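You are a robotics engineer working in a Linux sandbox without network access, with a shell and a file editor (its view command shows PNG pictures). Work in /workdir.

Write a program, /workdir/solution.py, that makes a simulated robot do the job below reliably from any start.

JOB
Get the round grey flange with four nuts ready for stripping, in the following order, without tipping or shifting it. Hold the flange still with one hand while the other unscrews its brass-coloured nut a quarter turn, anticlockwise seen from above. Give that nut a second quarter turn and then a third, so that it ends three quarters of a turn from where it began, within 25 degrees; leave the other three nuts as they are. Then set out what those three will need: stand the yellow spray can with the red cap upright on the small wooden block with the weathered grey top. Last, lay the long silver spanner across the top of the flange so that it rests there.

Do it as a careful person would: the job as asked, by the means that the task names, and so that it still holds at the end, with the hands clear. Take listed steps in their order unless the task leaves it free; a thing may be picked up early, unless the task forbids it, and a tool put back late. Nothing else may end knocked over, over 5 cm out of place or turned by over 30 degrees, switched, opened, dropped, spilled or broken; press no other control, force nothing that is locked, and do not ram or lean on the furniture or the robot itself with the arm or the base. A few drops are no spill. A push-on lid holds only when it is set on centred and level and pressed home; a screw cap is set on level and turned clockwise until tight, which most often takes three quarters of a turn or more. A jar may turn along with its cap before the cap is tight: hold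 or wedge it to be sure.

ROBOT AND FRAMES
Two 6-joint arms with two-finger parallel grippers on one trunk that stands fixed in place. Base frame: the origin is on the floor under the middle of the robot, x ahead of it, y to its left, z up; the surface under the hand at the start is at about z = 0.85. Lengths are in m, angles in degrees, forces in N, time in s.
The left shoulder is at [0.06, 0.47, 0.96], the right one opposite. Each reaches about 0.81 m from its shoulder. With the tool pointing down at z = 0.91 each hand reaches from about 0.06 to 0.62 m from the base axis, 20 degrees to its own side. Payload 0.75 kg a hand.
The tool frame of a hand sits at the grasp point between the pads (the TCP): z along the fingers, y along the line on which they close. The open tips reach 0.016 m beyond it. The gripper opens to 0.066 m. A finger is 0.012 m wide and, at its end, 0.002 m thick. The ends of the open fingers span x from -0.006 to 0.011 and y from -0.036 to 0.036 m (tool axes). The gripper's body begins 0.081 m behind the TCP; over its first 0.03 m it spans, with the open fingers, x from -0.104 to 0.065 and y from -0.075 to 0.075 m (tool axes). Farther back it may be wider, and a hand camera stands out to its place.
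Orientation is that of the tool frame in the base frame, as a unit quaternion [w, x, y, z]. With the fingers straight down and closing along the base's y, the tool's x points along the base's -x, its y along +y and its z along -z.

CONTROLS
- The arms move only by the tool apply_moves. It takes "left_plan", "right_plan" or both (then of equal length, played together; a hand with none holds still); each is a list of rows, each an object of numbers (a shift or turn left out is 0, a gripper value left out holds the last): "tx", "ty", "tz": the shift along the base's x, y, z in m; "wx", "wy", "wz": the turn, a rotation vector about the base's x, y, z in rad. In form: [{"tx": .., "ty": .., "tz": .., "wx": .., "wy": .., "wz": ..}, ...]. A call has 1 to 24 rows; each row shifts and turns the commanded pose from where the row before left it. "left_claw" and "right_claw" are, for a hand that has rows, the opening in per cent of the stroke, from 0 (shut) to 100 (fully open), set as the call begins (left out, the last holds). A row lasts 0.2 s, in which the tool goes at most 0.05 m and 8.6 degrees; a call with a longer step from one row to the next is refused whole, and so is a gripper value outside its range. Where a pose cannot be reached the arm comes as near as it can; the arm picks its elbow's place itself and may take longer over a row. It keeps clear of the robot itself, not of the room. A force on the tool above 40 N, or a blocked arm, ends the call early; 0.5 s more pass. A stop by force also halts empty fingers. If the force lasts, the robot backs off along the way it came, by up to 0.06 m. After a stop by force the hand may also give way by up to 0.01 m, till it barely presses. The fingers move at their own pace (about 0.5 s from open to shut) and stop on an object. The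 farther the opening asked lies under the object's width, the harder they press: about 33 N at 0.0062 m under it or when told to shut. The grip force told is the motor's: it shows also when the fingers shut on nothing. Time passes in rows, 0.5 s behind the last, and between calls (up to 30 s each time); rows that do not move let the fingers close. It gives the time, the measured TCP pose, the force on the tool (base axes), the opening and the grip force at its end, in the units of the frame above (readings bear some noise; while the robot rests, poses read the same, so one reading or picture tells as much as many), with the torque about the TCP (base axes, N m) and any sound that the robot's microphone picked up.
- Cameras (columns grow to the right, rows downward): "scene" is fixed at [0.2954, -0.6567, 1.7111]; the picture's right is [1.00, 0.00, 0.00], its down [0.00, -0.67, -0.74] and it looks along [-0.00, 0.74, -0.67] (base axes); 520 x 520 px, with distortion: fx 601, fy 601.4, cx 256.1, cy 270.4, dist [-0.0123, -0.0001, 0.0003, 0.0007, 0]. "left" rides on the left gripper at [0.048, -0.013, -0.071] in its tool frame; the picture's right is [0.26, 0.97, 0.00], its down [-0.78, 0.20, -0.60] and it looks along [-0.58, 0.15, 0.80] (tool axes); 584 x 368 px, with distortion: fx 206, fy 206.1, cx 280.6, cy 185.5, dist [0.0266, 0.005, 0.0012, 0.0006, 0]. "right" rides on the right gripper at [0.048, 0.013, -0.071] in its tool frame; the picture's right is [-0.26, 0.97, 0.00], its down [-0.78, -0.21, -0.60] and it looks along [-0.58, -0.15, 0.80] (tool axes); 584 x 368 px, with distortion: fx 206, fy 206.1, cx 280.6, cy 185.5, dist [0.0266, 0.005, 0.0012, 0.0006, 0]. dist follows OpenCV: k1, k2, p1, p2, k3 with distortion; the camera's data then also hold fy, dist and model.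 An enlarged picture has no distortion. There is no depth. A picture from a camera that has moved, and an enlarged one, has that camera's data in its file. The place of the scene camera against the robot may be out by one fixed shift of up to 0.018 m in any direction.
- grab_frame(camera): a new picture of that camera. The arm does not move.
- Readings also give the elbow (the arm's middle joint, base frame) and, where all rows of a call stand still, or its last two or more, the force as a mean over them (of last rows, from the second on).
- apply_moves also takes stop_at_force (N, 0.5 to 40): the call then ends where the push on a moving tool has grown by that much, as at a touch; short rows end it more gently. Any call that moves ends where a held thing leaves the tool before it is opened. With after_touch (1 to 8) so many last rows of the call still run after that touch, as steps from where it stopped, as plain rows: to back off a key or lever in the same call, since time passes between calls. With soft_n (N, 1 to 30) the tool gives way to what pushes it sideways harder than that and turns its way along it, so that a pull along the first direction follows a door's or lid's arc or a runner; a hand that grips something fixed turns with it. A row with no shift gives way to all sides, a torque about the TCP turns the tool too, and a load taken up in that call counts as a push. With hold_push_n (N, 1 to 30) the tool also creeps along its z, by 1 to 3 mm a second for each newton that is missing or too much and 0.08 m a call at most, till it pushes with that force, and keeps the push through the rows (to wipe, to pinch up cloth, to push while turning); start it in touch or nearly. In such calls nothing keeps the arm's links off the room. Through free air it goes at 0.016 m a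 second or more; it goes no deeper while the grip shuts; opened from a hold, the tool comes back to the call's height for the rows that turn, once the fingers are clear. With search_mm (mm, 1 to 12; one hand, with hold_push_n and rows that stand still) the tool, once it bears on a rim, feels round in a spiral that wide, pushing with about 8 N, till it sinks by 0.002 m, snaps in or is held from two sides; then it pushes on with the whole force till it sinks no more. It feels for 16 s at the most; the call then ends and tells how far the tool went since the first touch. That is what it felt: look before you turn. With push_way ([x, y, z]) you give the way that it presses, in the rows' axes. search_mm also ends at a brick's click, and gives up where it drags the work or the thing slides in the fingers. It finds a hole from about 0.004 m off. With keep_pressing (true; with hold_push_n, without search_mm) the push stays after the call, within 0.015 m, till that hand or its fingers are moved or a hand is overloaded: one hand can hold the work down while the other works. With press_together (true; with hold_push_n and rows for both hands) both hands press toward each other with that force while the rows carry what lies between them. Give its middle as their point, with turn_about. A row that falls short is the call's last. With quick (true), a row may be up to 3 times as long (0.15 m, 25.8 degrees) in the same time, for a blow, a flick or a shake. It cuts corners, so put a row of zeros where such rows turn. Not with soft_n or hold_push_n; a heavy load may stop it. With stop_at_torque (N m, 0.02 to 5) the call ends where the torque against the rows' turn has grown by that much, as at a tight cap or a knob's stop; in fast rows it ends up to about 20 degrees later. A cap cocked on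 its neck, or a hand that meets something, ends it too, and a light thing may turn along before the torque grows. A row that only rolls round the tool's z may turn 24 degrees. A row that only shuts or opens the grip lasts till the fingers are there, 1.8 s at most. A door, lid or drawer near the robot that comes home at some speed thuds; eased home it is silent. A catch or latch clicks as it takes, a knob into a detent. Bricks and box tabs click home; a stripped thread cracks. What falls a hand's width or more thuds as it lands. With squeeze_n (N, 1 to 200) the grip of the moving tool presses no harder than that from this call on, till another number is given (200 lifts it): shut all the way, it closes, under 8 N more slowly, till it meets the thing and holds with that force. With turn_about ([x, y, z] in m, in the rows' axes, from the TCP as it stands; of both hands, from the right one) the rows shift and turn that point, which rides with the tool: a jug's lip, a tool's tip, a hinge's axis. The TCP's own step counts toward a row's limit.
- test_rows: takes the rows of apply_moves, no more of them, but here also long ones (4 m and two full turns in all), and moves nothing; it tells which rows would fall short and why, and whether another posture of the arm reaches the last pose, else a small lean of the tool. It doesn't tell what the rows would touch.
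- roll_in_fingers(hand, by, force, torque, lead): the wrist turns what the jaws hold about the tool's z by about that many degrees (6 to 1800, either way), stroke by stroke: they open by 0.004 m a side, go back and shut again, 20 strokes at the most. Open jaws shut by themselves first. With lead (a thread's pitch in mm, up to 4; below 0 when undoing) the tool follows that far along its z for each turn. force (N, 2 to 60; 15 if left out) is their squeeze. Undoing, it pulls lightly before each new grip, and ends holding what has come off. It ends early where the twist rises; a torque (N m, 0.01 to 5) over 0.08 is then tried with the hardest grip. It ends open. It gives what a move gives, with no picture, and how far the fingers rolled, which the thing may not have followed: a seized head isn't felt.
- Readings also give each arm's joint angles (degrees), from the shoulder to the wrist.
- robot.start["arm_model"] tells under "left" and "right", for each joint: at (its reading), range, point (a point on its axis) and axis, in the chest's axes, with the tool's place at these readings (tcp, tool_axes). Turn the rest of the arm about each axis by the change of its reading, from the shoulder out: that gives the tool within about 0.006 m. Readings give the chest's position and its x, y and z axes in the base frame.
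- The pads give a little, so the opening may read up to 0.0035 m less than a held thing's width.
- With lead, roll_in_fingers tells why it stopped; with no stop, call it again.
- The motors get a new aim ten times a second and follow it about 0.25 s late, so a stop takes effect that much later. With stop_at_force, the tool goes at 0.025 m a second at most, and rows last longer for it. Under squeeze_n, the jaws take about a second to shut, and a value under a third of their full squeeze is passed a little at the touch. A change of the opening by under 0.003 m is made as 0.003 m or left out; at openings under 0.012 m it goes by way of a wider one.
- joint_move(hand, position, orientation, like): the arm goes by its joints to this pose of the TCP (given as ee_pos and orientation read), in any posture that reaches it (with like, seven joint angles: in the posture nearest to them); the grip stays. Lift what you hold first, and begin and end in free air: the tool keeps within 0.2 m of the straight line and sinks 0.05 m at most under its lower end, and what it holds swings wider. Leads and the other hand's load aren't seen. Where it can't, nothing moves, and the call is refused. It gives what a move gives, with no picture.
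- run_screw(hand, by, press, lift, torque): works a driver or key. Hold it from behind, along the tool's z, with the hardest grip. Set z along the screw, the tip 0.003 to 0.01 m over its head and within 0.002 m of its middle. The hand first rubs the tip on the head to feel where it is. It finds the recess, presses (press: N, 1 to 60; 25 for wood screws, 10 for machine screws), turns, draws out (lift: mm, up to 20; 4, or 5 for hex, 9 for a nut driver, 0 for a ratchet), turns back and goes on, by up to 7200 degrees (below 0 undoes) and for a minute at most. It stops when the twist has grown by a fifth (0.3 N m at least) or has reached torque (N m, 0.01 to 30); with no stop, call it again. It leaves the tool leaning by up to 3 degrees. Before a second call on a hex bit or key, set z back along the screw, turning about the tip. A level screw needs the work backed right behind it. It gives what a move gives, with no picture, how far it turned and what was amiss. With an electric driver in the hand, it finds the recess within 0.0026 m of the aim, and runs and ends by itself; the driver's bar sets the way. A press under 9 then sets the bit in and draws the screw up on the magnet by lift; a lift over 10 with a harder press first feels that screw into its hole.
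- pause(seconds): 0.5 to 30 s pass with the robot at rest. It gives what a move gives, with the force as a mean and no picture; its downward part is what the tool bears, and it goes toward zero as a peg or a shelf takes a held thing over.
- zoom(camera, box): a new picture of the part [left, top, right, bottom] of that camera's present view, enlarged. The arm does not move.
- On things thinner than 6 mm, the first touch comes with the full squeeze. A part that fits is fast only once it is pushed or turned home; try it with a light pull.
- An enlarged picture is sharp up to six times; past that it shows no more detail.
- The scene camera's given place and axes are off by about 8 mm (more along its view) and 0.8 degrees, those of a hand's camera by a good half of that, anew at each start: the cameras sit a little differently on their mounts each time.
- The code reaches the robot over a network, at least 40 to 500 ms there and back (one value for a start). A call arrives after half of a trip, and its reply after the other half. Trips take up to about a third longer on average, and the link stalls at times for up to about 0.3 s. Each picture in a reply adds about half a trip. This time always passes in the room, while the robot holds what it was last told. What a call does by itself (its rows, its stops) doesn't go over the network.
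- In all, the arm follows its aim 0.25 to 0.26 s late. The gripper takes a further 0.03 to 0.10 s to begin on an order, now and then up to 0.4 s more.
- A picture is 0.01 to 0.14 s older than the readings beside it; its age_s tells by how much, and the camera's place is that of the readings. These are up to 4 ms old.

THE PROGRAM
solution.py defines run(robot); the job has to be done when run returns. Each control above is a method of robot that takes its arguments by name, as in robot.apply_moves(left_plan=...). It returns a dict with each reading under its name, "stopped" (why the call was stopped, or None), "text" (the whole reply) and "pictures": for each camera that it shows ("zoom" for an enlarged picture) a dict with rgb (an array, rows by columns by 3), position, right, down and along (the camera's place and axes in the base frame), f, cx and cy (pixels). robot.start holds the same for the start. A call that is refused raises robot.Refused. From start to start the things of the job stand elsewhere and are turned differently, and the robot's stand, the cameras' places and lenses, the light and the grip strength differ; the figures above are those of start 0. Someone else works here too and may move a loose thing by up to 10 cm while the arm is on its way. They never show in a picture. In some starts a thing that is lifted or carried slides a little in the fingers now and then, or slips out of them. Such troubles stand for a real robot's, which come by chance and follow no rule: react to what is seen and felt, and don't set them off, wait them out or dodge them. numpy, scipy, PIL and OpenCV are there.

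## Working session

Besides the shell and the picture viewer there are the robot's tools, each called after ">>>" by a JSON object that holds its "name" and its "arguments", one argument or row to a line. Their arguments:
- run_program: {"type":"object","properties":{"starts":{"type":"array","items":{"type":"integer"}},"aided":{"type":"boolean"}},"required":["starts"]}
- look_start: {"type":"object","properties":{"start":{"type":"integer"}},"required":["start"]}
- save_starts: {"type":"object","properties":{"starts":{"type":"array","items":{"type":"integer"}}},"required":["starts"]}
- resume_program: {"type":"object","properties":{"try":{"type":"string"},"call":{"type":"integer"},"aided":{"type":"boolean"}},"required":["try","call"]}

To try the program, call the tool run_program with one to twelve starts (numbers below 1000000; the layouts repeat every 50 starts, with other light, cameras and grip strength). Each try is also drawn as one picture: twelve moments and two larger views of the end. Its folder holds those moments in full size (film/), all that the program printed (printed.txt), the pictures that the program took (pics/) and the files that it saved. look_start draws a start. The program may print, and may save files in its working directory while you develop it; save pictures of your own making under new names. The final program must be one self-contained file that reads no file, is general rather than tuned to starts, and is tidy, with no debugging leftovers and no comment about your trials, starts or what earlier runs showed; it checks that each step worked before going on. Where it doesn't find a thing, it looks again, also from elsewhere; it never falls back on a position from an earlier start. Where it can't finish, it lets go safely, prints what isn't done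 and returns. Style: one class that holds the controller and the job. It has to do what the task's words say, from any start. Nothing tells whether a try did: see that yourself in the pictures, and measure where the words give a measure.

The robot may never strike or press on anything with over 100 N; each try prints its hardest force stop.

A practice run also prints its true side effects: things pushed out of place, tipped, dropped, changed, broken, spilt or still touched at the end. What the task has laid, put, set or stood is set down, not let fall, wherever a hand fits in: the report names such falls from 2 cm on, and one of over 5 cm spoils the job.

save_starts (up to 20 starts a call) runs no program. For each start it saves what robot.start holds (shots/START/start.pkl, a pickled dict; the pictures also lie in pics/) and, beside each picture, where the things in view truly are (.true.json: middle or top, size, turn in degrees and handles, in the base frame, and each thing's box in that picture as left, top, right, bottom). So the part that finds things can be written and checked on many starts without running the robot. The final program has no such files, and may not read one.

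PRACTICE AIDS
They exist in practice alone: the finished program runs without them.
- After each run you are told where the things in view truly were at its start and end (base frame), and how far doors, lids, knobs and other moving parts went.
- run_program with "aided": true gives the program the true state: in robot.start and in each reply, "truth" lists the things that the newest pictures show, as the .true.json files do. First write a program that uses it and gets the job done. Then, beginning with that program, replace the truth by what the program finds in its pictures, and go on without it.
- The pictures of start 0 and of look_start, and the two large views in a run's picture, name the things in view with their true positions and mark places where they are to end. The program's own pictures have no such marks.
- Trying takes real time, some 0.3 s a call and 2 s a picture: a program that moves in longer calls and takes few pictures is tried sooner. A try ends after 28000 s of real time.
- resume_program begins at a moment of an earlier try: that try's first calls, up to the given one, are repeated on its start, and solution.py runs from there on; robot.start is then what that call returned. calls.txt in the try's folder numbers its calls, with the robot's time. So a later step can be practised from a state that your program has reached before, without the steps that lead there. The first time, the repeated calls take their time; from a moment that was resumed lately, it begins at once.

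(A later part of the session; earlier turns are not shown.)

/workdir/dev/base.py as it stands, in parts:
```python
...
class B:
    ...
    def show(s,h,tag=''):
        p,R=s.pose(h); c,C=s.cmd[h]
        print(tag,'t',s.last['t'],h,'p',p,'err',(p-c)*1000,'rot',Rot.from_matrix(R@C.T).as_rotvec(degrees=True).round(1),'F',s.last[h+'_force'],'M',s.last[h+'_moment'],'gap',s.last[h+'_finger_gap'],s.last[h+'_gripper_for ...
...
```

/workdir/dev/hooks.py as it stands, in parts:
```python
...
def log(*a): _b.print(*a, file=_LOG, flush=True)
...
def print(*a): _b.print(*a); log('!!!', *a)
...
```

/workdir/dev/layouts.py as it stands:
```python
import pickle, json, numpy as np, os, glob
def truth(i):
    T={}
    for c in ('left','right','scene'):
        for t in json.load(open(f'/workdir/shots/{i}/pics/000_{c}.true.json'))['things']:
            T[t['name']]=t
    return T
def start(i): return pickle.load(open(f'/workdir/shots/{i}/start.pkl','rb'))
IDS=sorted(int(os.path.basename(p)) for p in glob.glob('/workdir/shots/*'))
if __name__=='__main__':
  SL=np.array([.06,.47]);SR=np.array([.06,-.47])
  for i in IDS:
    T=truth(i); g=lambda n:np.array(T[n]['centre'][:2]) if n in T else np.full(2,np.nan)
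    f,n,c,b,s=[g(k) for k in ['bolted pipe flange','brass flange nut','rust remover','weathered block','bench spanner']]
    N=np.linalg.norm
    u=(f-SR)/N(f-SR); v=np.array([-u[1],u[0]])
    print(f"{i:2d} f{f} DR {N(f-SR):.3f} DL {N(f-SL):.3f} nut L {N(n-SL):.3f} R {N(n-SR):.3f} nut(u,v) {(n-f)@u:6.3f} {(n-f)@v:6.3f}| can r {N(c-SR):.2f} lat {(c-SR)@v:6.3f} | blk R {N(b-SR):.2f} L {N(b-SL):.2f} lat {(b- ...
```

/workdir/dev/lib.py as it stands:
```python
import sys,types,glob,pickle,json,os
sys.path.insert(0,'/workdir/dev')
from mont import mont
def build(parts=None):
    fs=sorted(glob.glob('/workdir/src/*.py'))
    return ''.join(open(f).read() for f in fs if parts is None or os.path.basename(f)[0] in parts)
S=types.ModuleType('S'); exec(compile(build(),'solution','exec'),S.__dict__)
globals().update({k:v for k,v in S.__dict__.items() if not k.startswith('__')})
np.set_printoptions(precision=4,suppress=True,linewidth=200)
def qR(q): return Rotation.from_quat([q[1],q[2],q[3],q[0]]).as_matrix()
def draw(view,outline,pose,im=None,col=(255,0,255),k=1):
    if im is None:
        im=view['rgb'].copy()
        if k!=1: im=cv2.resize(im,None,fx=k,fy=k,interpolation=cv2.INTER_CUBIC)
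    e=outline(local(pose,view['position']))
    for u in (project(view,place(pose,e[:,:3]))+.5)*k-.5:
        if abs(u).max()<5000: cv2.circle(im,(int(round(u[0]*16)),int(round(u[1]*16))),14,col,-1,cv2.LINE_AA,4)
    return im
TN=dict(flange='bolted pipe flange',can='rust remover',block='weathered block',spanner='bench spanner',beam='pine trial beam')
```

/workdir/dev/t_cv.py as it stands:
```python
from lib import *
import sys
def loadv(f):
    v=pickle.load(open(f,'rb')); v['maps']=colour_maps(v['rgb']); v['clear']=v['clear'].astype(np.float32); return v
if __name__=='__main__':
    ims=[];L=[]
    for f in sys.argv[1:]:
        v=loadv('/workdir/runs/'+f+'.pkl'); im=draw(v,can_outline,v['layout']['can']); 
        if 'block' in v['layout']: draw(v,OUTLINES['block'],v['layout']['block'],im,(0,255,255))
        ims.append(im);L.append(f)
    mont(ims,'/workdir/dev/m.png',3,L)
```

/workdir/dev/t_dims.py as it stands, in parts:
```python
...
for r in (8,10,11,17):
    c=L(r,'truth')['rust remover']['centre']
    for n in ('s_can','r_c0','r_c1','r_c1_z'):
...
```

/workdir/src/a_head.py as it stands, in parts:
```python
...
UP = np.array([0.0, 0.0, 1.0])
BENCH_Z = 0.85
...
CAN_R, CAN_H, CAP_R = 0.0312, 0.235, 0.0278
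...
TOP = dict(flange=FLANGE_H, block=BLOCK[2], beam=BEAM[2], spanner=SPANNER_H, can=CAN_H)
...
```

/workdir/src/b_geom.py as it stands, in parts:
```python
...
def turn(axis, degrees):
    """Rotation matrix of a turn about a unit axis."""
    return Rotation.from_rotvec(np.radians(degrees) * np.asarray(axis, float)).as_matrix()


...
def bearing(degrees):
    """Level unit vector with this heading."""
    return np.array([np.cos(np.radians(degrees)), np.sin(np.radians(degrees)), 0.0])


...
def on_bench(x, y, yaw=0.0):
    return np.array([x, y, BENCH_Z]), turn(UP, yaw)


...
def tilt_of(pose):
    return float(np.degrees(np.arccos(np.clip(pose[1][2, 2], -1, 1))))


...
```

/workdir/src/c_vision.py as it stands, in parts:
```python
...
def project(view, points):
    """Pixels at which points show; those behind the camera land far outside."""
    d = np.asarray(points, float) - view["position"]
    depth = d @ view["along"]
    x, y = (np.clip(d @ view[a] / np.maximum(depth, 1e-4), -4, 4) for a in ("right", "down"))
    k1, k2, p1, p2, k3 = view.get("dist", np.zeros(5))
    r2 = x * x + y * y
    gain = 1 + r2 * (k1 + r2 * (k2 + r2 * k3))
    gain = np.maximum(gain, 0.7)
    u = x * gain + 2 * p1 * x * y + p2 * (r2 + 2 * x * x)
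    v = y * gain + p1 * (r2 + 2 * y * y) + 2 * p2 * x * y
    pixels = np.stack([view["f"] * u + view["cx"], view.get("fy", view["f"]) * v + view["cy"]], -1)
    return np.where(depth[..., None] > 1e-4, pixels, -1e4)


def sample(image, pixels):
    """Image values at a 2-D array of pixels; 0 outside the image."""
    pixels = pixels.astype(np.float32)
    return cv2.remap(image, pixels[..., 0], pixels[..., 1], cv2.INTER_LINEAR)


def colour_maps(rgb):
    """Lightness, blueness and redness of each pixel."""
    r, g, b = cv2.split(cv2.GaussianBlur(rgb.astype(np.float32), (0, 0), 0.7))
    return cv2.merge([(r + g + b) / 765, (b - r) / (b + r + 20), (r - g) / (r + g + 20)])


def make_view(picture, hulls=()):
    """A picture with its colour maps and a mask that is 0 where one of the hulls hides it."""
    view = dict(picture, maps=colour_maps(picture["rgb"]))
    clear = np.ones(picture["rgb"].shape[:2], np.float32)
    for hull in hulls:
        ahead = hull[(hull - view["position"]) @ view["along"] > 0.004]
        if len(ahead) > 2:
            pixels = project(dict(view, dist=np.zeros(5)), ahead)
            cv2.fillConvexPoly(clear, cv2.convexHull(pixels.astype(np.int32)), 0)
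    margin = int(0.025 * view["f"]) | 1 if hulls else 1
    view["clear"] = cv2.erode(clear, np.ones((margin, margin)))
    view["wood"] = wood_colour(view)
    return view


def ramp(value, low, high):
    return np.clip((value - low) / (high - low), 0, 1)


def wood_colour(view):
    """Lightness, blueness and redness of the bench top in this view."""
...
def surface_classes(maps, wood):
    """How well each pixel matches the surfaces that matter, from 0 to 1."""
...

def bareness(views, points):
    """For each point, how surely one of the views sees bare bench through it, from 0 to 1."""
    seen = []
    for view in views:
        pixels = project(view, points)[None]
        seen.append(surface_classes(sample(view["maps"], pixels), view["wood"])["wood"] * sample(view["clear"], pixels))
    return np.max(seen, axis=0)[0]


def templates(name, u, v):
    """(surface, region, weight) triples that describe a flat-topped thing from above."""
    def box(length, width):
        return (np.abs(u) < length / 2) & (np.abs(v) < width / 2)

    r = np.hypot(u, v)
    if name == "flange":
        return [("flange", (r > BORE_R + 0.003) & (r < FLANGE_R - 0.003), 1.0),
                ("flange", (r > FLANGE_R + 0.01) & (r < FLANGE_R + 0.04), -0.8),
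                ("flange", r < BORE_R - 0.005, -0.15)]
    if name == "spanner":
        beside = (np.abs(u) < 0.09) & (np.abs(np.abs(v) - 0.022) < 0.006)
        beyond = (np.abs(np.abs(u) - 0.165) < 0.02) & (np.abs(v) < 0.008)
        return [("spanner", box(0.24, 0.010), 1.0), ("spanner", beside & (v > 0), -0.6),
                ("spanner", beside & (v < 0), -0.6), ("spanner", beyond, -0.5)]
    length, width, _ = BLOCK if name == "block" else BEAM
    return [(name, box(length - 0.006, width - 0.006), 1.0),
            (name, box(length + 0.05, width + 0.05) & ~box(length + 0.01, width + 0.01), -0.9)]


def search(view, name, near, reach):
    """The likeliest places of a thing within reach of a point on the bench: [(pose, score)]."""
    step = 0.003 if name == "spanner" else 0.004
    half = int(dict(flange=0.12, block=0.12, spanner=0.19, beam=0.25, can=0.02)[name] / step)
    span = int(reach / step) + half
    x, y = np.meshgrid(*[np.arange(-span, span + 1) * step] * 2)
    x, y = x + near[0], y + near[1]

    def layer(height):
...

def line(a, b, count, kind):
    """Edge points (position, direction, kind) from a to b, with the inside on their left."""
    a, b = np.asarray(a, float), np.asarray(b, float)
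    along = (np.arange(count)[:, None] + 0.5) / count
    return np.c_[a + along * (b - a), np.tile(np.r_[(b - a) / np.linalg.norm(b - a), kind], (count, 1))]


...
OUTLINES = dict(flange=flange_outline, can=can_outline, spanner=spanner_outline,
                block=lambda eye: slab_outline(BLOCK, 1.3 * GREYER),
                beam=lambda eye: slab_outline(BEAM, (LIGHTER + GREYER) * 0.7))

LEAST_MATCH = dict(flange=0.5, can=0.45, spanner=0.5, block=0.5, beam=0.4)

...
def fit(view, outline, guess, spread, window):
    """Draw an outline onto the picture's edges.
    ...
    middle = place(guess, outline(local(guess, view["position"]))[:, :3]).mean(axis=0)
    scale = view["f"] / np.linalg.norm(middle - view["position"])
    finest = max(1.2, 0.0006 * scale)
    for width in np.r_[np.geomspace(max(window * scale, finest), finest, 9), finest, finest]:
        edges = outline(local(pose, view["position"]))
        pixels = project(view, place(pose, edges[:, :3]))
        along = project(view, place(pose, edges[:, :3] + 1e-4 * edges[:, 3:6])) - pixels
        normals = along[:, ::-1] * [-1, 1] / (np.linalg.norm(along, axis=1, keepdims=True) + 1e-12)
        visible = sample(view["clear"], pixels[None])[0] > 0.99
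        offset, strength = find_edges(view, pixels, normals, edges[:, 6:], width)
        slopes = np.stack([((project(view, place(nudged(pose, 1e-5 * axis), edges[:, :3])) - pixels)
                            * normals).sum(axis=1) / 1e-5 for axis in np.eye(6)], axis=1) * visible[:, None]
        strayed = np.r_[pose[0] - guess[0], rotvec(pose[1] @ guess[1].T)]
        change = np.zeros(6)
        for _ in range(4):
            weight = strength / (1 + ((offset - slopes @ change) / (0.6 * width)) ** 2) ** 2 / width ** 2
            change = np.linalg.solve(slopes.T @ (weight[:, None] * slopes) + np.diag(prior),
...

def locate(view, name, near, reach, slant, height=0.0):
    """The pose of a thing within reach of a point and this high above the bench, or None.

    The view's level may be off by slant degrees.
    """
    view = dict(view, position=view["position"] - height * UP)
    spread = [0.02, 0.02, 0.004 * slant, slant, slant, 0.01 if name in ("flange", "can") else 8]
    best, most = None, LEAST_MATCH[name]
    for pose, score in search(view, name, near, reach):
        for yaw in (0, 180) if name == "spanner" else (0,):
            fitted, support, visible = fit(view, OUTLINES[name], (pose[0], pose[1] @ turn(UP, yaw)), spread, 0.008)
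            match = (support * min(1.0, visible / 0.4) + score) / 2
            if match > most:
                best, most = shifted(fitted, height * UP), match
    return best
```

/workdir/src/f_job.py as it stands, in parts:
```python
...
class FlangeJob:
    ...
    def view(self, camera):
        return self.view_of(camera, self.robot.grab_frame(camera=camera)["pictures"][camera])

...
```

View /workdir/dev/m.png

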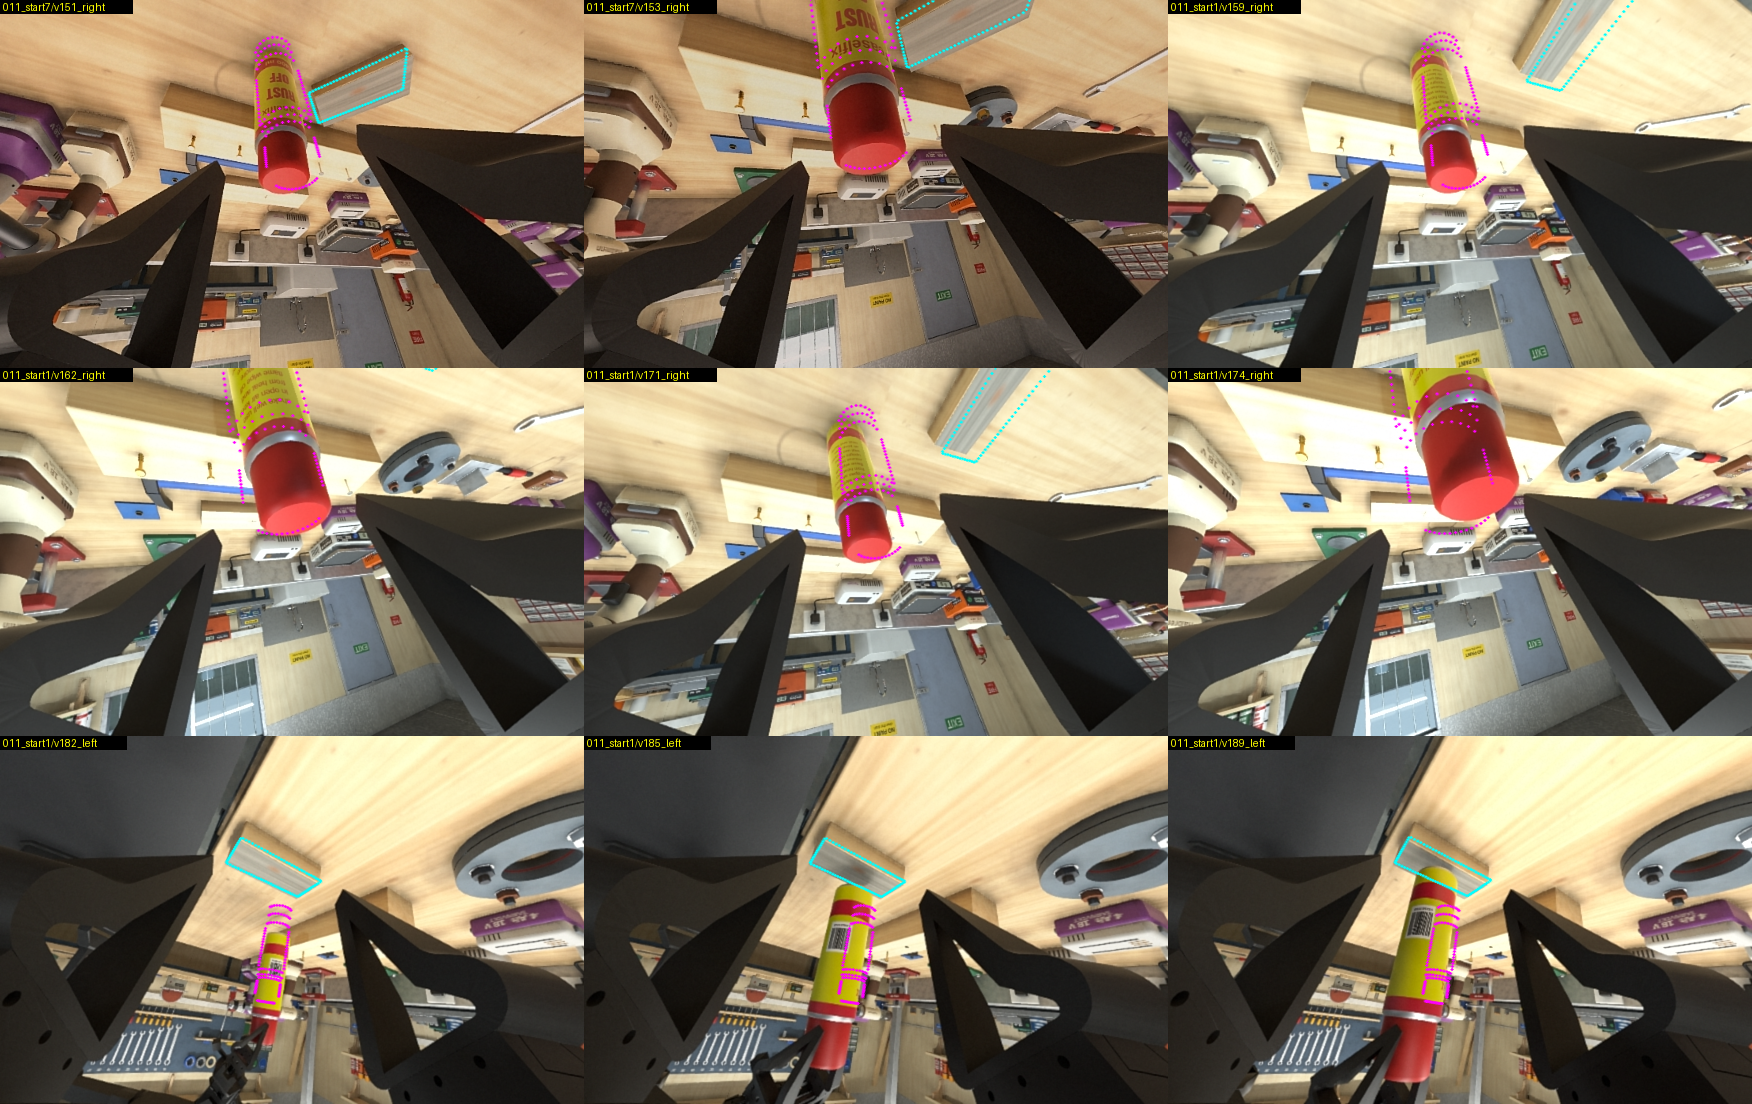

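```bash
cd /workdir && python3 - <<'E'
import re
p='src/c_vision.py'; s=open(p).read()
old=s[s.index('def search(view, name, near, reach):'):s.index('def line(a, b, count, kind):')]
new='''def peaks(poses, points, scores, apart):
    """The best few of many scored places that lie this far apart: [(pose, score)]."""
    found, scores = [], scores.copy()
    while len(found) < 5 and scores.max(initial=0) > 0.15:
        best = scores.argmax()
        found.append((poses(best), float(scores[best])))
        scores[np.linalg.norm(points - points[best], axis=1) < apart] = -1
    return found


def search_flat(view, name, near, reach):
    """The likeliest places of a flat-topped thing within reach of a point on the bench."""
    step = 0.003 if name == "spanner" else 0.004
    half = int(dict(flange=0.12, block=0.12, spanner=0.19, beam=0.25)[name] / step)
    span = int(reach / step) + half
    x, y = np.meshgrid(*[np.arange(-span, span + 1) * step] * 2)
    points = np.dstack([x + near[0], y + near[1], np.full_like(x, BENCH_Z + TOP[name])])
    pixels = project(view, points)
    classes, clear = surface_classes(sample(view["maps"], pixels), view["wood"]), sample(view["clear"], pixels) > 0.99

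    def mean_over(surface, region, least):
        kernel = (region / region.sum()).astype(np.float32)
        total, seen = (cv2.filter2D(a.astype(np.float32), -1, kernel, borderType=cv2.BORDER_CONSTANT)
                       for a in (classes[surface] * clear, clear))
        return total / np.maximum(seen, least)

    u, v = np.meshgrid(*[np.arange(-half, half + 1) * step] * 2)
    yaws = np.arange(0.0, 180.0, dict(flange=180, block=9, spanner=3, beam=4)[name])
    scores = np.array([sum(weight * mean_over(surface, region, 0.5 if weight > 0 else 0.3)
                           for surface, region, weight in templates(name, c * u + s * v, c * v - s * u))
                       for c, s, _ in map(bearing, yaws)])
    inside = np.hypot(x, y) <= reach
    points, scores = points[inside], scores[:, inside]
    return peaks(lambda k: on_bench(*points[k, :2], yaws[scores[:, k].argmax()]), points, scores.max(axis=0), 0.04)


# Spots on and beside the can: surface, weight, then place toward the eye, aside and along the axis.
CAN_SPOTS = [(surface, 1.0, *(radius * bearing(angle)[:2]), height)
             for surface, radius, heights in [("red", CAP_R, (0.194, 0.211, 0.228)), ("red", CAN_R, (0.031, 0.044, 0.174)),
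                                              ("yellow", CAN_R, (0.006, 0.018, 0.057, 0.11, 0.161))]
             for height in heights for angle in (-55, 0, 55)]
CAN_SPOTS += [(surface, -1.0, 0.0, side * (CAN_R + 0.006), height) for side in (1, -1)
              for surface, height in [("red", 0.20), ("red", 0.22), ("yellow", 0.08), ("yellow", 0.14)]]
CAN_SPOTS += [("red", -1.0, -CAP_R, aside, CAN_H + 0.008) for aside in (-0.01, 0.01)]


def search_can(view, near, reach, lying):
    """The likeliest places of the can within reach of a point on the bench, standing or lying."""
    step = 0.004
    x, y, z = np.meshgrid(*[np.arange(-reach, reach, step)] * 2, [CAN_R] if lying else CAN_H / 2 + np.arange(-3, 4) * step)
    middles = np.stack([x + near[0], y + near[1], z + BENCH_Z], -1)[np.hypot(x, y) <= reach]
    classes = surface_classes(view["maps"], view["wood"])

    def at(image, points):
        pixels = project(view, points).reshape(-1, 2)
        padded = np.resize(pixels, (len(pixels) // 1000 + 1, 1000, 2))
        return sample(image.astype(np.float32), padded).ravel()[:len(pixels)].reshape(points.shape[:-1])

    middles = middles[at(cv2.dilate(classes["yellow"] + classes["red"], np.ones((5, 5))), middles) + (at(view["clear"], middles) < 1) * (reach < 0.1) > 0.3]
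    surfaces, weights, *spots = map(np.array, zip(*CAN_SPOTS))
    frames = [turn(UP, yaw) @ turn([0, 1, 0], 90) for yaw in range(0, 360, 6)] if lying else [np.eye(3)]
    scores = []
    for frame in frames:
        axis = frame[:, 2]
        aside = np.cross(axis, view["position"] - middles)
        aside /= np.linalg.norm(aside, axis=1, keepdims=True)
        points = (middles[:, None] + np.cross(aside, axis)[:, None] * spots[0][:, None]
                  + aside[:, None] * spots[1][:, None] + axis * (spots[2][:, None] - CAN_H / 2))
        clear = at(view["clear"], points) > 0.99
        match = np.where(surfaces == "red", at(classes["red"], points), at(classes["yellow"], points)) * clear
        scores.append(match @ weights / np.maximum(clear @ (weights > 0).astype(float), 18))
    scores = np.array(scores)

    def pose(k):
        frame = frames[scores[:, k].argmax()]
        return middles[k] - CAN_H / 2 * frame[:, 2], frame

    return peaks(pose, middles, scores.max(axis=0), 0.012)


'''
s=s.replace(old,new)
s=s.replace('''    for pose, score in search(view, name, near, reach):
''','''    for pose, score in search_can(view, near, reach, False) if name == "can" else search_flat(view, name, near, reach):
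''')
open(p,'w').write(s)
E
cat > dev/t_can2.py <<'E'
from t_cv import *
import time
def tr(v,name='rust remover'):
    t=v['truth'][name]; return np.array(t['centre'])-[0,0,CAN_H/2]
for run in ('011_start1','011_start2','011_start7'):
    L=open(f'/workdir/runs/{run}/log.txt').read(); L=L[L.index('== stand_can'):]
    import re
    for m in re.findall(r'  (v\d+_(?:left|right))',L)[:14]:
        v=loadv(f'/workdir/runs/{run}/{m}.pkl'); t=tr(v); t0=time.time()
        h=t[2]-BENCH_Z
        vv=dict(v,position=v['position']-h*UP)
        c=search_can(vv,t,0.14,False)
        out=[]
        for pose,score in c:
            f,s,vis=fit(vv,can_outline,pose,[.02,.02,.012,2,2,.01],0.005)
            out.append(f'{score:.2f}/{s:.2f}/{vis:.1f} {np.round((f[0]+h*UP-t)*1000).astype(int)} {tilt_of(f):.0f}')
        print(run[-1],m,f'h{h*1000:.0f} {time.time()-t0:.1f}s',' | '.join(out[:4]))
E
cd dev && OMP_NUM_THREADS=1 python3 t_can2.py
```

```text
1 v156_left h-1 0.1s 0.98/0.98/1.0 [22 -8  4] 2 | 0.93/0.90/1.0 [17  0 10] 2 | 0.89/0.98/1.0 [22 -9  4] 2 | 0.83/0.89/1.0 [17  1 10] 2
1 v159_right h-1 0.1s 0.63/0.97/1.0 [ 11  -9 -10] 3 | 0.61/0.28/1.0 [25  7 -7] 0 | 0.60/0.29/1.0 [23  4  1] 2 | 0.58/0.97/1.0 [ 11  -9 -10] 3
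1 v162_right h-1 0.1s 0.91/0.97/0.7 [ 5 -2 -5] 2 | 0.75/0.29/0.8 [23 11 -2] 1 | 0.74/0.48/0.7 [ 4 -2 15] 2 | 0.71/0.39/0.8 [ 31  21 -19] 0
1 v168_left h-1 0.1s 0.95/0.87/1.0 [18 -1  9] 1 | 0.92/0.96/1.0 [22 -8  4] 1 | 0.89/0.87/1.0 [17 -1  9] 1 | 0.81/0.96/1.0 [23 -9  4] 1
1 v171_right h-1 0.1s 0.64/0.97/1.0 [12 -9 -9] 3 | 0.61/0.29/1.0 [26  7 -7] 1 | 0.59/0.42/1.0 [20 -1  9] 3 | 0.58/0.29/1.0 [29 10 -9] 1
1 v174_right h-1 0.1s 0.70/0.30/0.7 [ 9 12  7] 2 | 0.69/0.94/0.6 [ 2 -4 -5] 2 | 0.68/0.24/0.7 [ 22  24 -16] 0 | 0.66/0.24/0.7 [14 15 -5] 2
1 v182_left h74 0.1s 0.90/0.96/1.0 [17 -5  9] 1 | 0.85/0.96/1.0 [18 -5  9] 1 | 0.81/0.96/1.0 [17 -4  9] 1 | 0.80/0.66/1.0 [ 47 -55 -10] 1
1 v185_left h76 0.1s 0.88/0.89/1.0 [ 6 -5  7] 1 | 0.88/0.89/1.0 [ 6 -5  7] 1 | 0.79/0.89/1.0 [ 6 -5  7] 1 | 0.76/0.44/1.0 [ 18 -34 -12] 0
1 v187_left h86 0.1s 0.85/0.92/1.0 [ 5 -8  7] 1 | 0.78/0.41/1.0 [ 14 -31 -12] 1 | 0.78/0.92/1.0 [ 5 -8  7] 1 | 0.76/0.42/1.0 [ 14 -32 -12] 1
1 v189_left h75 0.1s 0.85/0.92/1.0 [  7 -14   7] 3 | 0.78/0.92/1.0 [  7 -14   7] 3 | 0.77/0.47/1.0 [ 17 -40 -15] 1 | 0.73/0.92/1.0 [  8 -14   7] 3
1 v192_left h49 0.1s 0.88/0.89/1.0 [  5 -10   6] 2 | 0.77/0.52/1.0 [ 23 -38 -17] 1 | 0.76/0.90/1.0 [  5 -10   6] 2 | 0.68/0.89/1.0 [  5 -10   6] 2
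1 v196_left h71 0.1s 0.86/0.92/1.0 [  6 -12   7] 2 | 0.80/0.92/1.0 [  6 -12   7] 2 | 0.78/0.49/1.0 [ 24 -38 -14] 1 | 0.78/0.92/1.0 [  6 -12   7] 2
1 v209_left h-88 0.0s 
1 v211_left h-88 0.1s 0.28/0.04/0.6 [ 33 -73 -12] 0 | 0.27/0.04/0.6 [ 35 -67   0] 0 | 0.25/0.31/0.4 [  5 -82   3] 1 | 0.25/0.27/0.5 [  6 -94 -13] 1
2 v157_left h-1 0.1s 0.89/0.78/1.0 [-22 -35   1] 2 | 0.88/0.79/1.0 [-22 -33   1] 2 | 0.81/0.81/1.0 [-25 -22   6] 1 | 0.79/0.79/1.0 [-22 -36   1] 1
2 v160_right h-1 0.1s 0.62/0.37/1.0 [26  4  1] 0 | 0.61/0.25/1.0 [36 20 -7] 1 | 0.61/0.99/1.0 [ 8  0 -5] 1 | 0.59/0.41/1.0 [15  5 15] 2
2 v163_right h-1 0.1s 0.78/0.32/0.7 [14 11  4] 1 | 0.77/0.35/0.7 [ 30  14 -15] 0 | 0.71/0.32/0.7 [ 6  3 20] 1 | 0.67/0.99/0.6 [ 4  0 -2] 1
2 v171_left h72 0.1s 0.88/0.75/1.0 [-28 -24   8] 1 | 0.83/0.75/1.0 [-28 -25   8] 1 | 0.83/0.75/1.0 [-28 -23   8] 1 | 0.81/0.65/1.0 [-13 -88 -11] 0
2 v173_left h72 0.1s 0.84/0.77/1.0 [-14 -13   5] 1 | 0.81/0.76/1.0 [-14 -12   5] 1 | 0.79/0.47/1.0 [ -6 -47 -13] 1 | 0.69/0.77/1.0 [-14 -13   5] 1
2 v175_left h64 0.1s 0.78/0.48/1.0 [ -4 -48 -14] 1 | 0.76/0.78/1.0 [-13 -15   6] 1 | 0.75/0.79/1.0 [-13 -15   6] 1 | 0.64/0.79/1.0 [-13 -15   6] 1
2 v181_left h41 0.1s 0.93/0.77/1.0 [ -9 -13   4] 1 | 0.78/0.77/1.0 [ -9 -13   4] 1 | 0.73/0.60/1.0 [ -4 -31  -8] 1 | 0.72/0.77/1.0 [ -9 -13   4] 1
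2 v188_left h41 0.0s 
2 v191_left h41 0.0s 
2 v194_left h41 0.0s 
2 v206_left h41 0.0s 
2 v207_left h41 0.0s 
2 v210_left h41 0.0s 
2 v211_left h41 0.0s 
7 v148_left h-1 0.1s 0.93/0.95/1.0 [  4 -13  -2] 2 | 0.93/0.83/1.0 [ 0 -8  3] 0 | 0.85/0.95/1.0 [  4 -13  -2] 2 | 0.85/0.88/1.0 [  2 -11   0] 2
7 v151_right h-1 0.1s 0.64/0.32/1.0 [30 20 -8] 1 | 0.63/0.93/1.0 [ 9 15 -5] 2 | 0.59/0.40/1.0 [15 19 13] 3 | 0.59/0.93/1.0 [ 9 15 -5] 2
7 v153_right h-1 0.1s 0.87/0.93/0.8 [10 12 -3] 2 | 0.80/0.93/0.8 [ 9 12 -3] 2 | 0.75/0.47/0.8 [ 9 11 18] 2 | 0.69/0.36/0.8 [ 28  16 -12] 1
7 v159_left h-1 0.1s 0.94/0.94/1.0 [  3 -12  -2] 3 | 0.92/0.93/1.0 [  3 -12  -2] 3 | 0.91/0.84/1.0 [ 1 -9  1] 1 | 0.80/0.93/1.0 [  4 -13  -2] 3
7 v162_right h-1 0.1s 0.62/0.32/1.0 [30 21 -7] 1 | 0.61/0.95/1.0 [ 9 15 -5] 2 | 0.59/0.17/1.0 [ 51  25 -12] 1 | 0.58/0.24/1.0 [ 55  42 -14] 1
7 v164_right h-1 0.1s 0.86/0.95/0.7 [10 12 -4] 2 | 0.81/0.95/0.7 [10 12 -3] 2 | 0.76/0.48/0.8 [ 9 11 17] 2 | 0.71/0.41/0.8 [ 28  16 -12] 1
7 v170_left h-1 0.1s 0.94/0.93/1.0 [  4 -13  -2] 2 | 0.90/0.93/1.0 [  4 -12  -2] 2 | 0.89/0.82/1.0 [ 1 -8  2] 0 | 0.86/0.93/1.0 [  4 -13  -2] 2
7 v173_right h-1 0.1s 0.62/0.32/1.0 [ 31  21 -10] 1 | 0.61/0.95/1.0 [ 9 15 -5] 2 | 0.59/0.18/1.0 [ 52  26 -14] 1 | 0.58/0.95/1.0 [ 9 15 -5] 2
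7 v176_right h-1 0.1s 0.87/0.92/0.7 [10 11 -3] 2 | 0.79/0.92/0.7 [10 11 -3] 2 | 0.77/0.49/0.8 [10 11 18] 2 | 0.72/0.41/0.8 [ 29  17 -12] 1
7 v182_left h-1 0.1s 0.93/0.93/1.0 [  3 -13  -2] 3 | 0.92/0.85/1.0 [ 1 -9  2] 1 | 0.84/0.94/1.0 [  4 -13  -2] 3 | 0.81/0.85/1.0 [ 1 -9  2] 1
7 v185_right h-1 0.1s 0.63/0.97/1.0 [ 9 15 -5] 2 | 0.61/0.32/1.0 [31 20 -9] 1 | 0.59/0.13/1.0 [ 52  26 -12] 1 | 0.59/0.97/1.0 [ 9 15 -4] 2
7 v187_right h-1 0.1s 0.86/0.97/0.7 [10 11 -4] 2 | 0.79/0.97/0.7 [10 11 -4] 2 | 0.77/0.46/0.8 [ 9 11 17] 2 | 0.71/0.31/0.8 [ 35  16 -18] 1
7 v193_left h-1 0.1s 0.93/0.92/1.0 [  3 -12  -2] 2 | 0.92/0.92/1.0 [  3 -12  -1] 3 | 0.84/0.92/1.0 [  3 -13  -2] 2 | 0.83/0.92/1.0 [  3 -12  -2] 2
7 v196_right h-1 0.1s 0.61/0.34/1.0 [31 20 -9] 1 | 0.60/0.95/1.0 [ 9 15 -5] 2 | 0.58/0.12/1.0 [ 52  26 -14] 0 | 0.57/0.32/1.0 [26 19  1] 2
```

```bash
cd /workdir && python3 - <<'E'
p='src/c_vision.py'; s=open(p).read()

# sampling of arbitrary point arrays
old=s[s.index('def sample(image, pixels):'):s.index('def colour_maps(rgb):')]
new='''def sample(image, pixels):
    """Image values at an array of pixels; 0 outside the image."""
    count = pixels.size // 2
    table = np.resize(pixels.astype(np.float32), (count // 256 + 1, 256, 2))
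    values = cv2.remap(image, table, None, cv2.INTER_LINEAR)
    return values.reshape(-1, *image.shape[2:])[:count].reshape(pixels.shape[:-1] + image.shape[2:])


'''
s=s.replace(old,new)

old=s[s.index('def make_view(picture, hulls=()):'):s.index('def ramp(value, low, high):')]
new='''def make_view(picture):
    """A picture with its colour maps, a mask that is 1 where nothing hides it, and the bench's colour."""
    view = dict(picture, maps=colour_maps(picture["rgb"]), clear=np.ones(picture["rgb"].shape[:2], np.float32))
    return dict(view, wood=wood_colour(view))


def masked(view, hulls, margin):
    """The view without what lies behind these convex hulls, or within a margin of them (degrees)."""
    clear = np.ones_like(view["clear"])
    for hull in hulls:
        ahead = hull[(hull - view["position"]) @ view["along"] > 0.004]
        if len(ahead) > 2:
            pixels = project(dict(view, dist=np.zeros(5)), ahead)
            cv2.fillConvexPoly(clear, cv2.convexHull(pixels.astype(np.int32)), 0)
    size = 2 * int(np.radians(margin) * view["f"]) + 1
    return dict(view, clear=view["clear"] * cv2.erode(clear, np.ones((size, size))))


'''
s=s.replace(old,new)

old=s[s.index('def bareness(views, points):'):s.index('def templates(name, u, v):')]
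new='''def surfaces_at(view, points):
    """The surface classes that show at points, 0 where they are hidden, and which of the points show."""
    pixels = project(view, points)
    clear = sample(view["clear"], pixels) > 0.99
    classes = surface_classes(sample(view["maps"], pixels), view["wood"])
    return {surface: match * clear for surface, match in classes.items()}, clear


def bareness(views, points):
    """For each point, how surely one of the views sees bare bench through it, from 0 to 1."""
    return np.max([surfaces_at(view, points)[0]["wood"] for view in views], axis=0)


'''
s=s.replace(old,new)

old=s[s.index('def peaks(poses, points, scores, apart):'):s.index('def line(a, b, count, kind):')]
new='''def peaks(points, scores, apart, count):
    """Indices of the best scores whose points lie this far apart."""
    found, scores = [], scores.copy()
    while len(found) < count and scores.max(initial=0) > 0.15:
        found.append(scores.argmax())
        scores[np.linalg.norm(points - points[found[-1]], axis=1) < apart] = -1
    return found


def search_flat(view, name, near, reach):
    """The likeliest places of a flat-topped thing that stands level with a point, within reach: [(pose, score)]."""
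    step = 0.003 if name == "spanner" else 0.004
    half = int(dict(flange=0.12, block=0.12, spanner=0.19, beam=0.25)[name] / step)
    span = int(reach / step) + half
    x, y = np.meshgrid(*[np.arange(-span, span + 1) * step] * 2)
    feet = near + np.dstack([x, y, np.zeros_like(x)])
    classes, clear = surfaces_at(view, feet + TOP[name] * UP)

    def mean_over(surface, region, least):
        kernel = (region / region.sum()).astype(np.float32)
        total, seen = (cv2.filter2D(a.astype(np.float32), -1, kernel, borderType=cv2.BORDER_CONSTANT)
                       for a in (classes[surface], clear))
        return total / np.maximum(seen, least)

    u, v = np.meshgrid(*[np.arange(-half, half + 1) * step] * 2)
    yaws = np.arange(0.0, 180.0, dict(flange=180, block=9, spanner=3, beam=4)[name])
    scores = np.array([sum(weight * mean_over(surface, region, 0.5 if weight > 0 else 0.3)
                           for surface, region, weight in templates(name, c * u + s * v, c * v - s * u))
                       for c, s, _ in map(bearing, yaws)])
    inside = np.hypot(x, y) <= reach
    feet, best, yaw = feet[inside], scores.max(axis=0)[inside], yaws[scores.argmax(axis=0)][inside]
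    return [((feet[k], turn(UP, yaw[k] + flip)), best[k])
            for k in peaks(feet, best, 0.04, 5) for flip in ((0, 180) if name == "spanner" else (0,))]


# Spots on and beside the can: whether red or yellow, the weight, and the place toward the eye, aside and up.
CAN_SPOTS = np.array(
    [(red, 1, *(radius * bearing(angle)[:2]), height) for red, radius, heights in [
        (1, CAP_R, (0.194, 0.211, 0.228)), (1, CAN_R, (0.031, 0.044, 0.174)), (0, CAN_R, (0.006, 0.018, 0.057, 0.11, 0.161))]
     for height in heights for angle in (-55, 0, 55)]
    + [(height > 0.18, -1, 0, side * (CAN_R + 0.006), height) for side in (1, -1) for height in (0.08, 0.14, 0.20, 0.22)]
    + [(1, -1, -CAP_R, aside, CAN_H + 0.008) for aside in (-0.01, 0.01)])


def search_can(view, near, reach, lying=False):
    """The likeliest places of the can, standing or lying level with a point, within reach: [(pose, score)]."""
    step = 0.004
    x, y, z = np.meshgrid(*[np.arange(-reach, reach, step)] * 2, [CAN_R] if lying else CAN_H / 2 + np.arange(-4, 5) * step)
    middles = near + np.stack([x, y, z], -1)[np.hypot(x, y) <= reach]
    classes, clear = surfaces_at(view, middles)
    middles = middles[(classes["yellow"] > 0.3) | (~clear & (reach < 0.1))]
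    frames = [turn(UP, yaw) @ turn([0, 1, 0], 90) for yaw in range(0, 360, 6)] if lying else [np.eye(3)]
    red, weights, places = CAN_SPOTS[:, 0] > 0, CAN_SPOTS[:, 1], CAN_SPOTS[:, 2:] - CAN_H / 2 * UP
    scores = []
    for frame in frames:
        aside = np.cross(frame[:, 2], view["position"] - middles)
        aside /= np.linalg.norm(aside, axis=1, keepdims=True)
        axes = np.stack([np.cross(aside, frame[:, 2]), aside, np.broadcast_to(frame[:, 2], aside.shape)], axis=1)
        classes, clear = surfaces_at(view, middles[:, None] + places @ axes)
        scores.append(np.where(red, classes["red"], classes["yellow"]) @ weights / np.maximum(clear[:, weights > 0].sum(axis=1), 18))
    best, frame = np.max(scores, axis=0), np.array(frames)[np.argmax(scores, axis=0)]
    return [((middles[k] - CAN_H / 2 * frame[k][:, 2], frame[k]), best[k]) for k in peaks(middles, best, 0.012, 8)]


'''
s=s.replace(old,new)

old=s[s.index('def locate(view, name, near, reach, slant, height=0.0):'):]
new='''def locate(view, name, areas, slant):
    """A thing's pose, or None. Each area is a point level with the thing's foot and a reach around it.

    The view's level may be off by slant degrees.
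    """
    spread = [0.02, 0.02, 0.004 * slant, slant, slant, 0.01 if name in ("flange", "can") else 8]
    best, most = None, LEAST_MATCH[name]
    for area in areas:
        for pose, score in search_can(view, *area) if name == "can" else search_flat(view, name, *area):
            fitted, support, visible = fit(view, OUTLINES[name], pose, spread, 0.005 if name == "can" else 0.008)
            match = (support * min(1.0, visible / 0.4) + score) / 2
            if match > most:
                best, most = fitted, match
    return best
'''
s=s.replace(old,new)
s=s.replace('visible = sample(view["clear"], pixels[None])[0] > 0.99','visible = sample(view["clear"], pixels) > 0.99')
s=s.replace('LEAST_MATCH = dict(flange=0.5, can=0.45,','LEAST_MATCH = dict(flange=0.5, can=0.55,')
open(p,'w').write(s)
E
cat dev/t_scene.py; ls shots/0 shots/0/pics; ls runs/011_start2/*scene*
```

```text
from lib import *
from layouts import truth,start,IDS
import time
LAY=pickle.load(open('/workdir/dev/lay.pkl','rb'))
def one(i):
    pic=dict(start(i)['pictures']['scene']); T=LAY[i]; s=f'{i:2d}'
    v=make_view(pic); f=locate(v,'flange',[.45,0.1],.45,.8)
    f,_,_=fit(v,flange_outline,f,[.03,.03,.03,.8,.8,.01],.002)
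    s+=f' off {((T["flange"][0]-f[0])*1000).round(0)}'
    pic['position']=pic['position']+T['flange'][0]-f[0]; v=make_view(pic)
    for n in TN:
        good=[];bad=[]
        for p,sc in search(v,n,[.45,0],.62):
            for a in ((0,180) if n=='spanner' else (0,)):
                q,sup,vis=fit(v,OUTLINES[n],(p[0],p[1]@turn(UP,a)),[.02,.02,.003,.8,.8,8],.008)
                e=level_distance(q[0],T[n][0]); ye=abs(wrap(yaw_of(q)-yaw_of(T[n]),360 if n=='spanner' else 180)) if n not in('flange','can') else 0
                if e<.04 and ye<10: good.append((sup*min(1,vis/.4)+sc,sup,sc,e))
                elif e>.1 or n=='spanner': bad.append((sup*min(1,vis/.4)+sc,sup,sc,e))
        g=max(good) if good else (0,0,0,0); b=max(bad) if bad else (0,0,0,0)
        s+=f' |{n[:2]} {g[1]:.2f} {g[2]:.2f} e{g[3]*1000:2.0f} /{b[1]:.2f} {b[2]:.2f}'+('!' if b[0]>g[0] else ' ')
    return s
if __name__=='__main__':
    from multiprocessing import Pool
    for s in Pool(2).imap(one,IDS): print(s)
shots/0:
pics
start.pkl

shots/0/pics:
000_left.json
000_left.png
000_left.true.json
000_right.json
000_right.png
000_right.true.json
000_scene.json
000_scene.png
000_scene.true.json
runs/011_start2/v001_scene.pkl
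runs/011_start2/v002_scene.pkl
runs/011_start2/v006_scene.pkl
runs/011_start2/v007_scene.pkl
runs/011_start2/v154_scene.pkl
runs/011_start2/v184_scene.pkl
runs/011_start2/v185_scene.pkl
runs/011_start2/v220_scene.pkl
runs/011_start2/v221_scene.pkl
runs/011_start2/v222_scene.pkl
runs/011_start2/v223_scene.pkl
runs/011_start2/v230_scene.pkl
runs/011_start2/v231_scene.pkl
runs/011_start2/v232_scene.pkl
runs/011_start2/v239_scene.pkl
runs/011_start2/v240_scene.pkl
runs/011_start2/v241_scene.pkl
runs/011_start2/v248_scene.pkl
runs/011_start2/v249_scene.pkl
runs/011_start2/v250_scene.pkl
```

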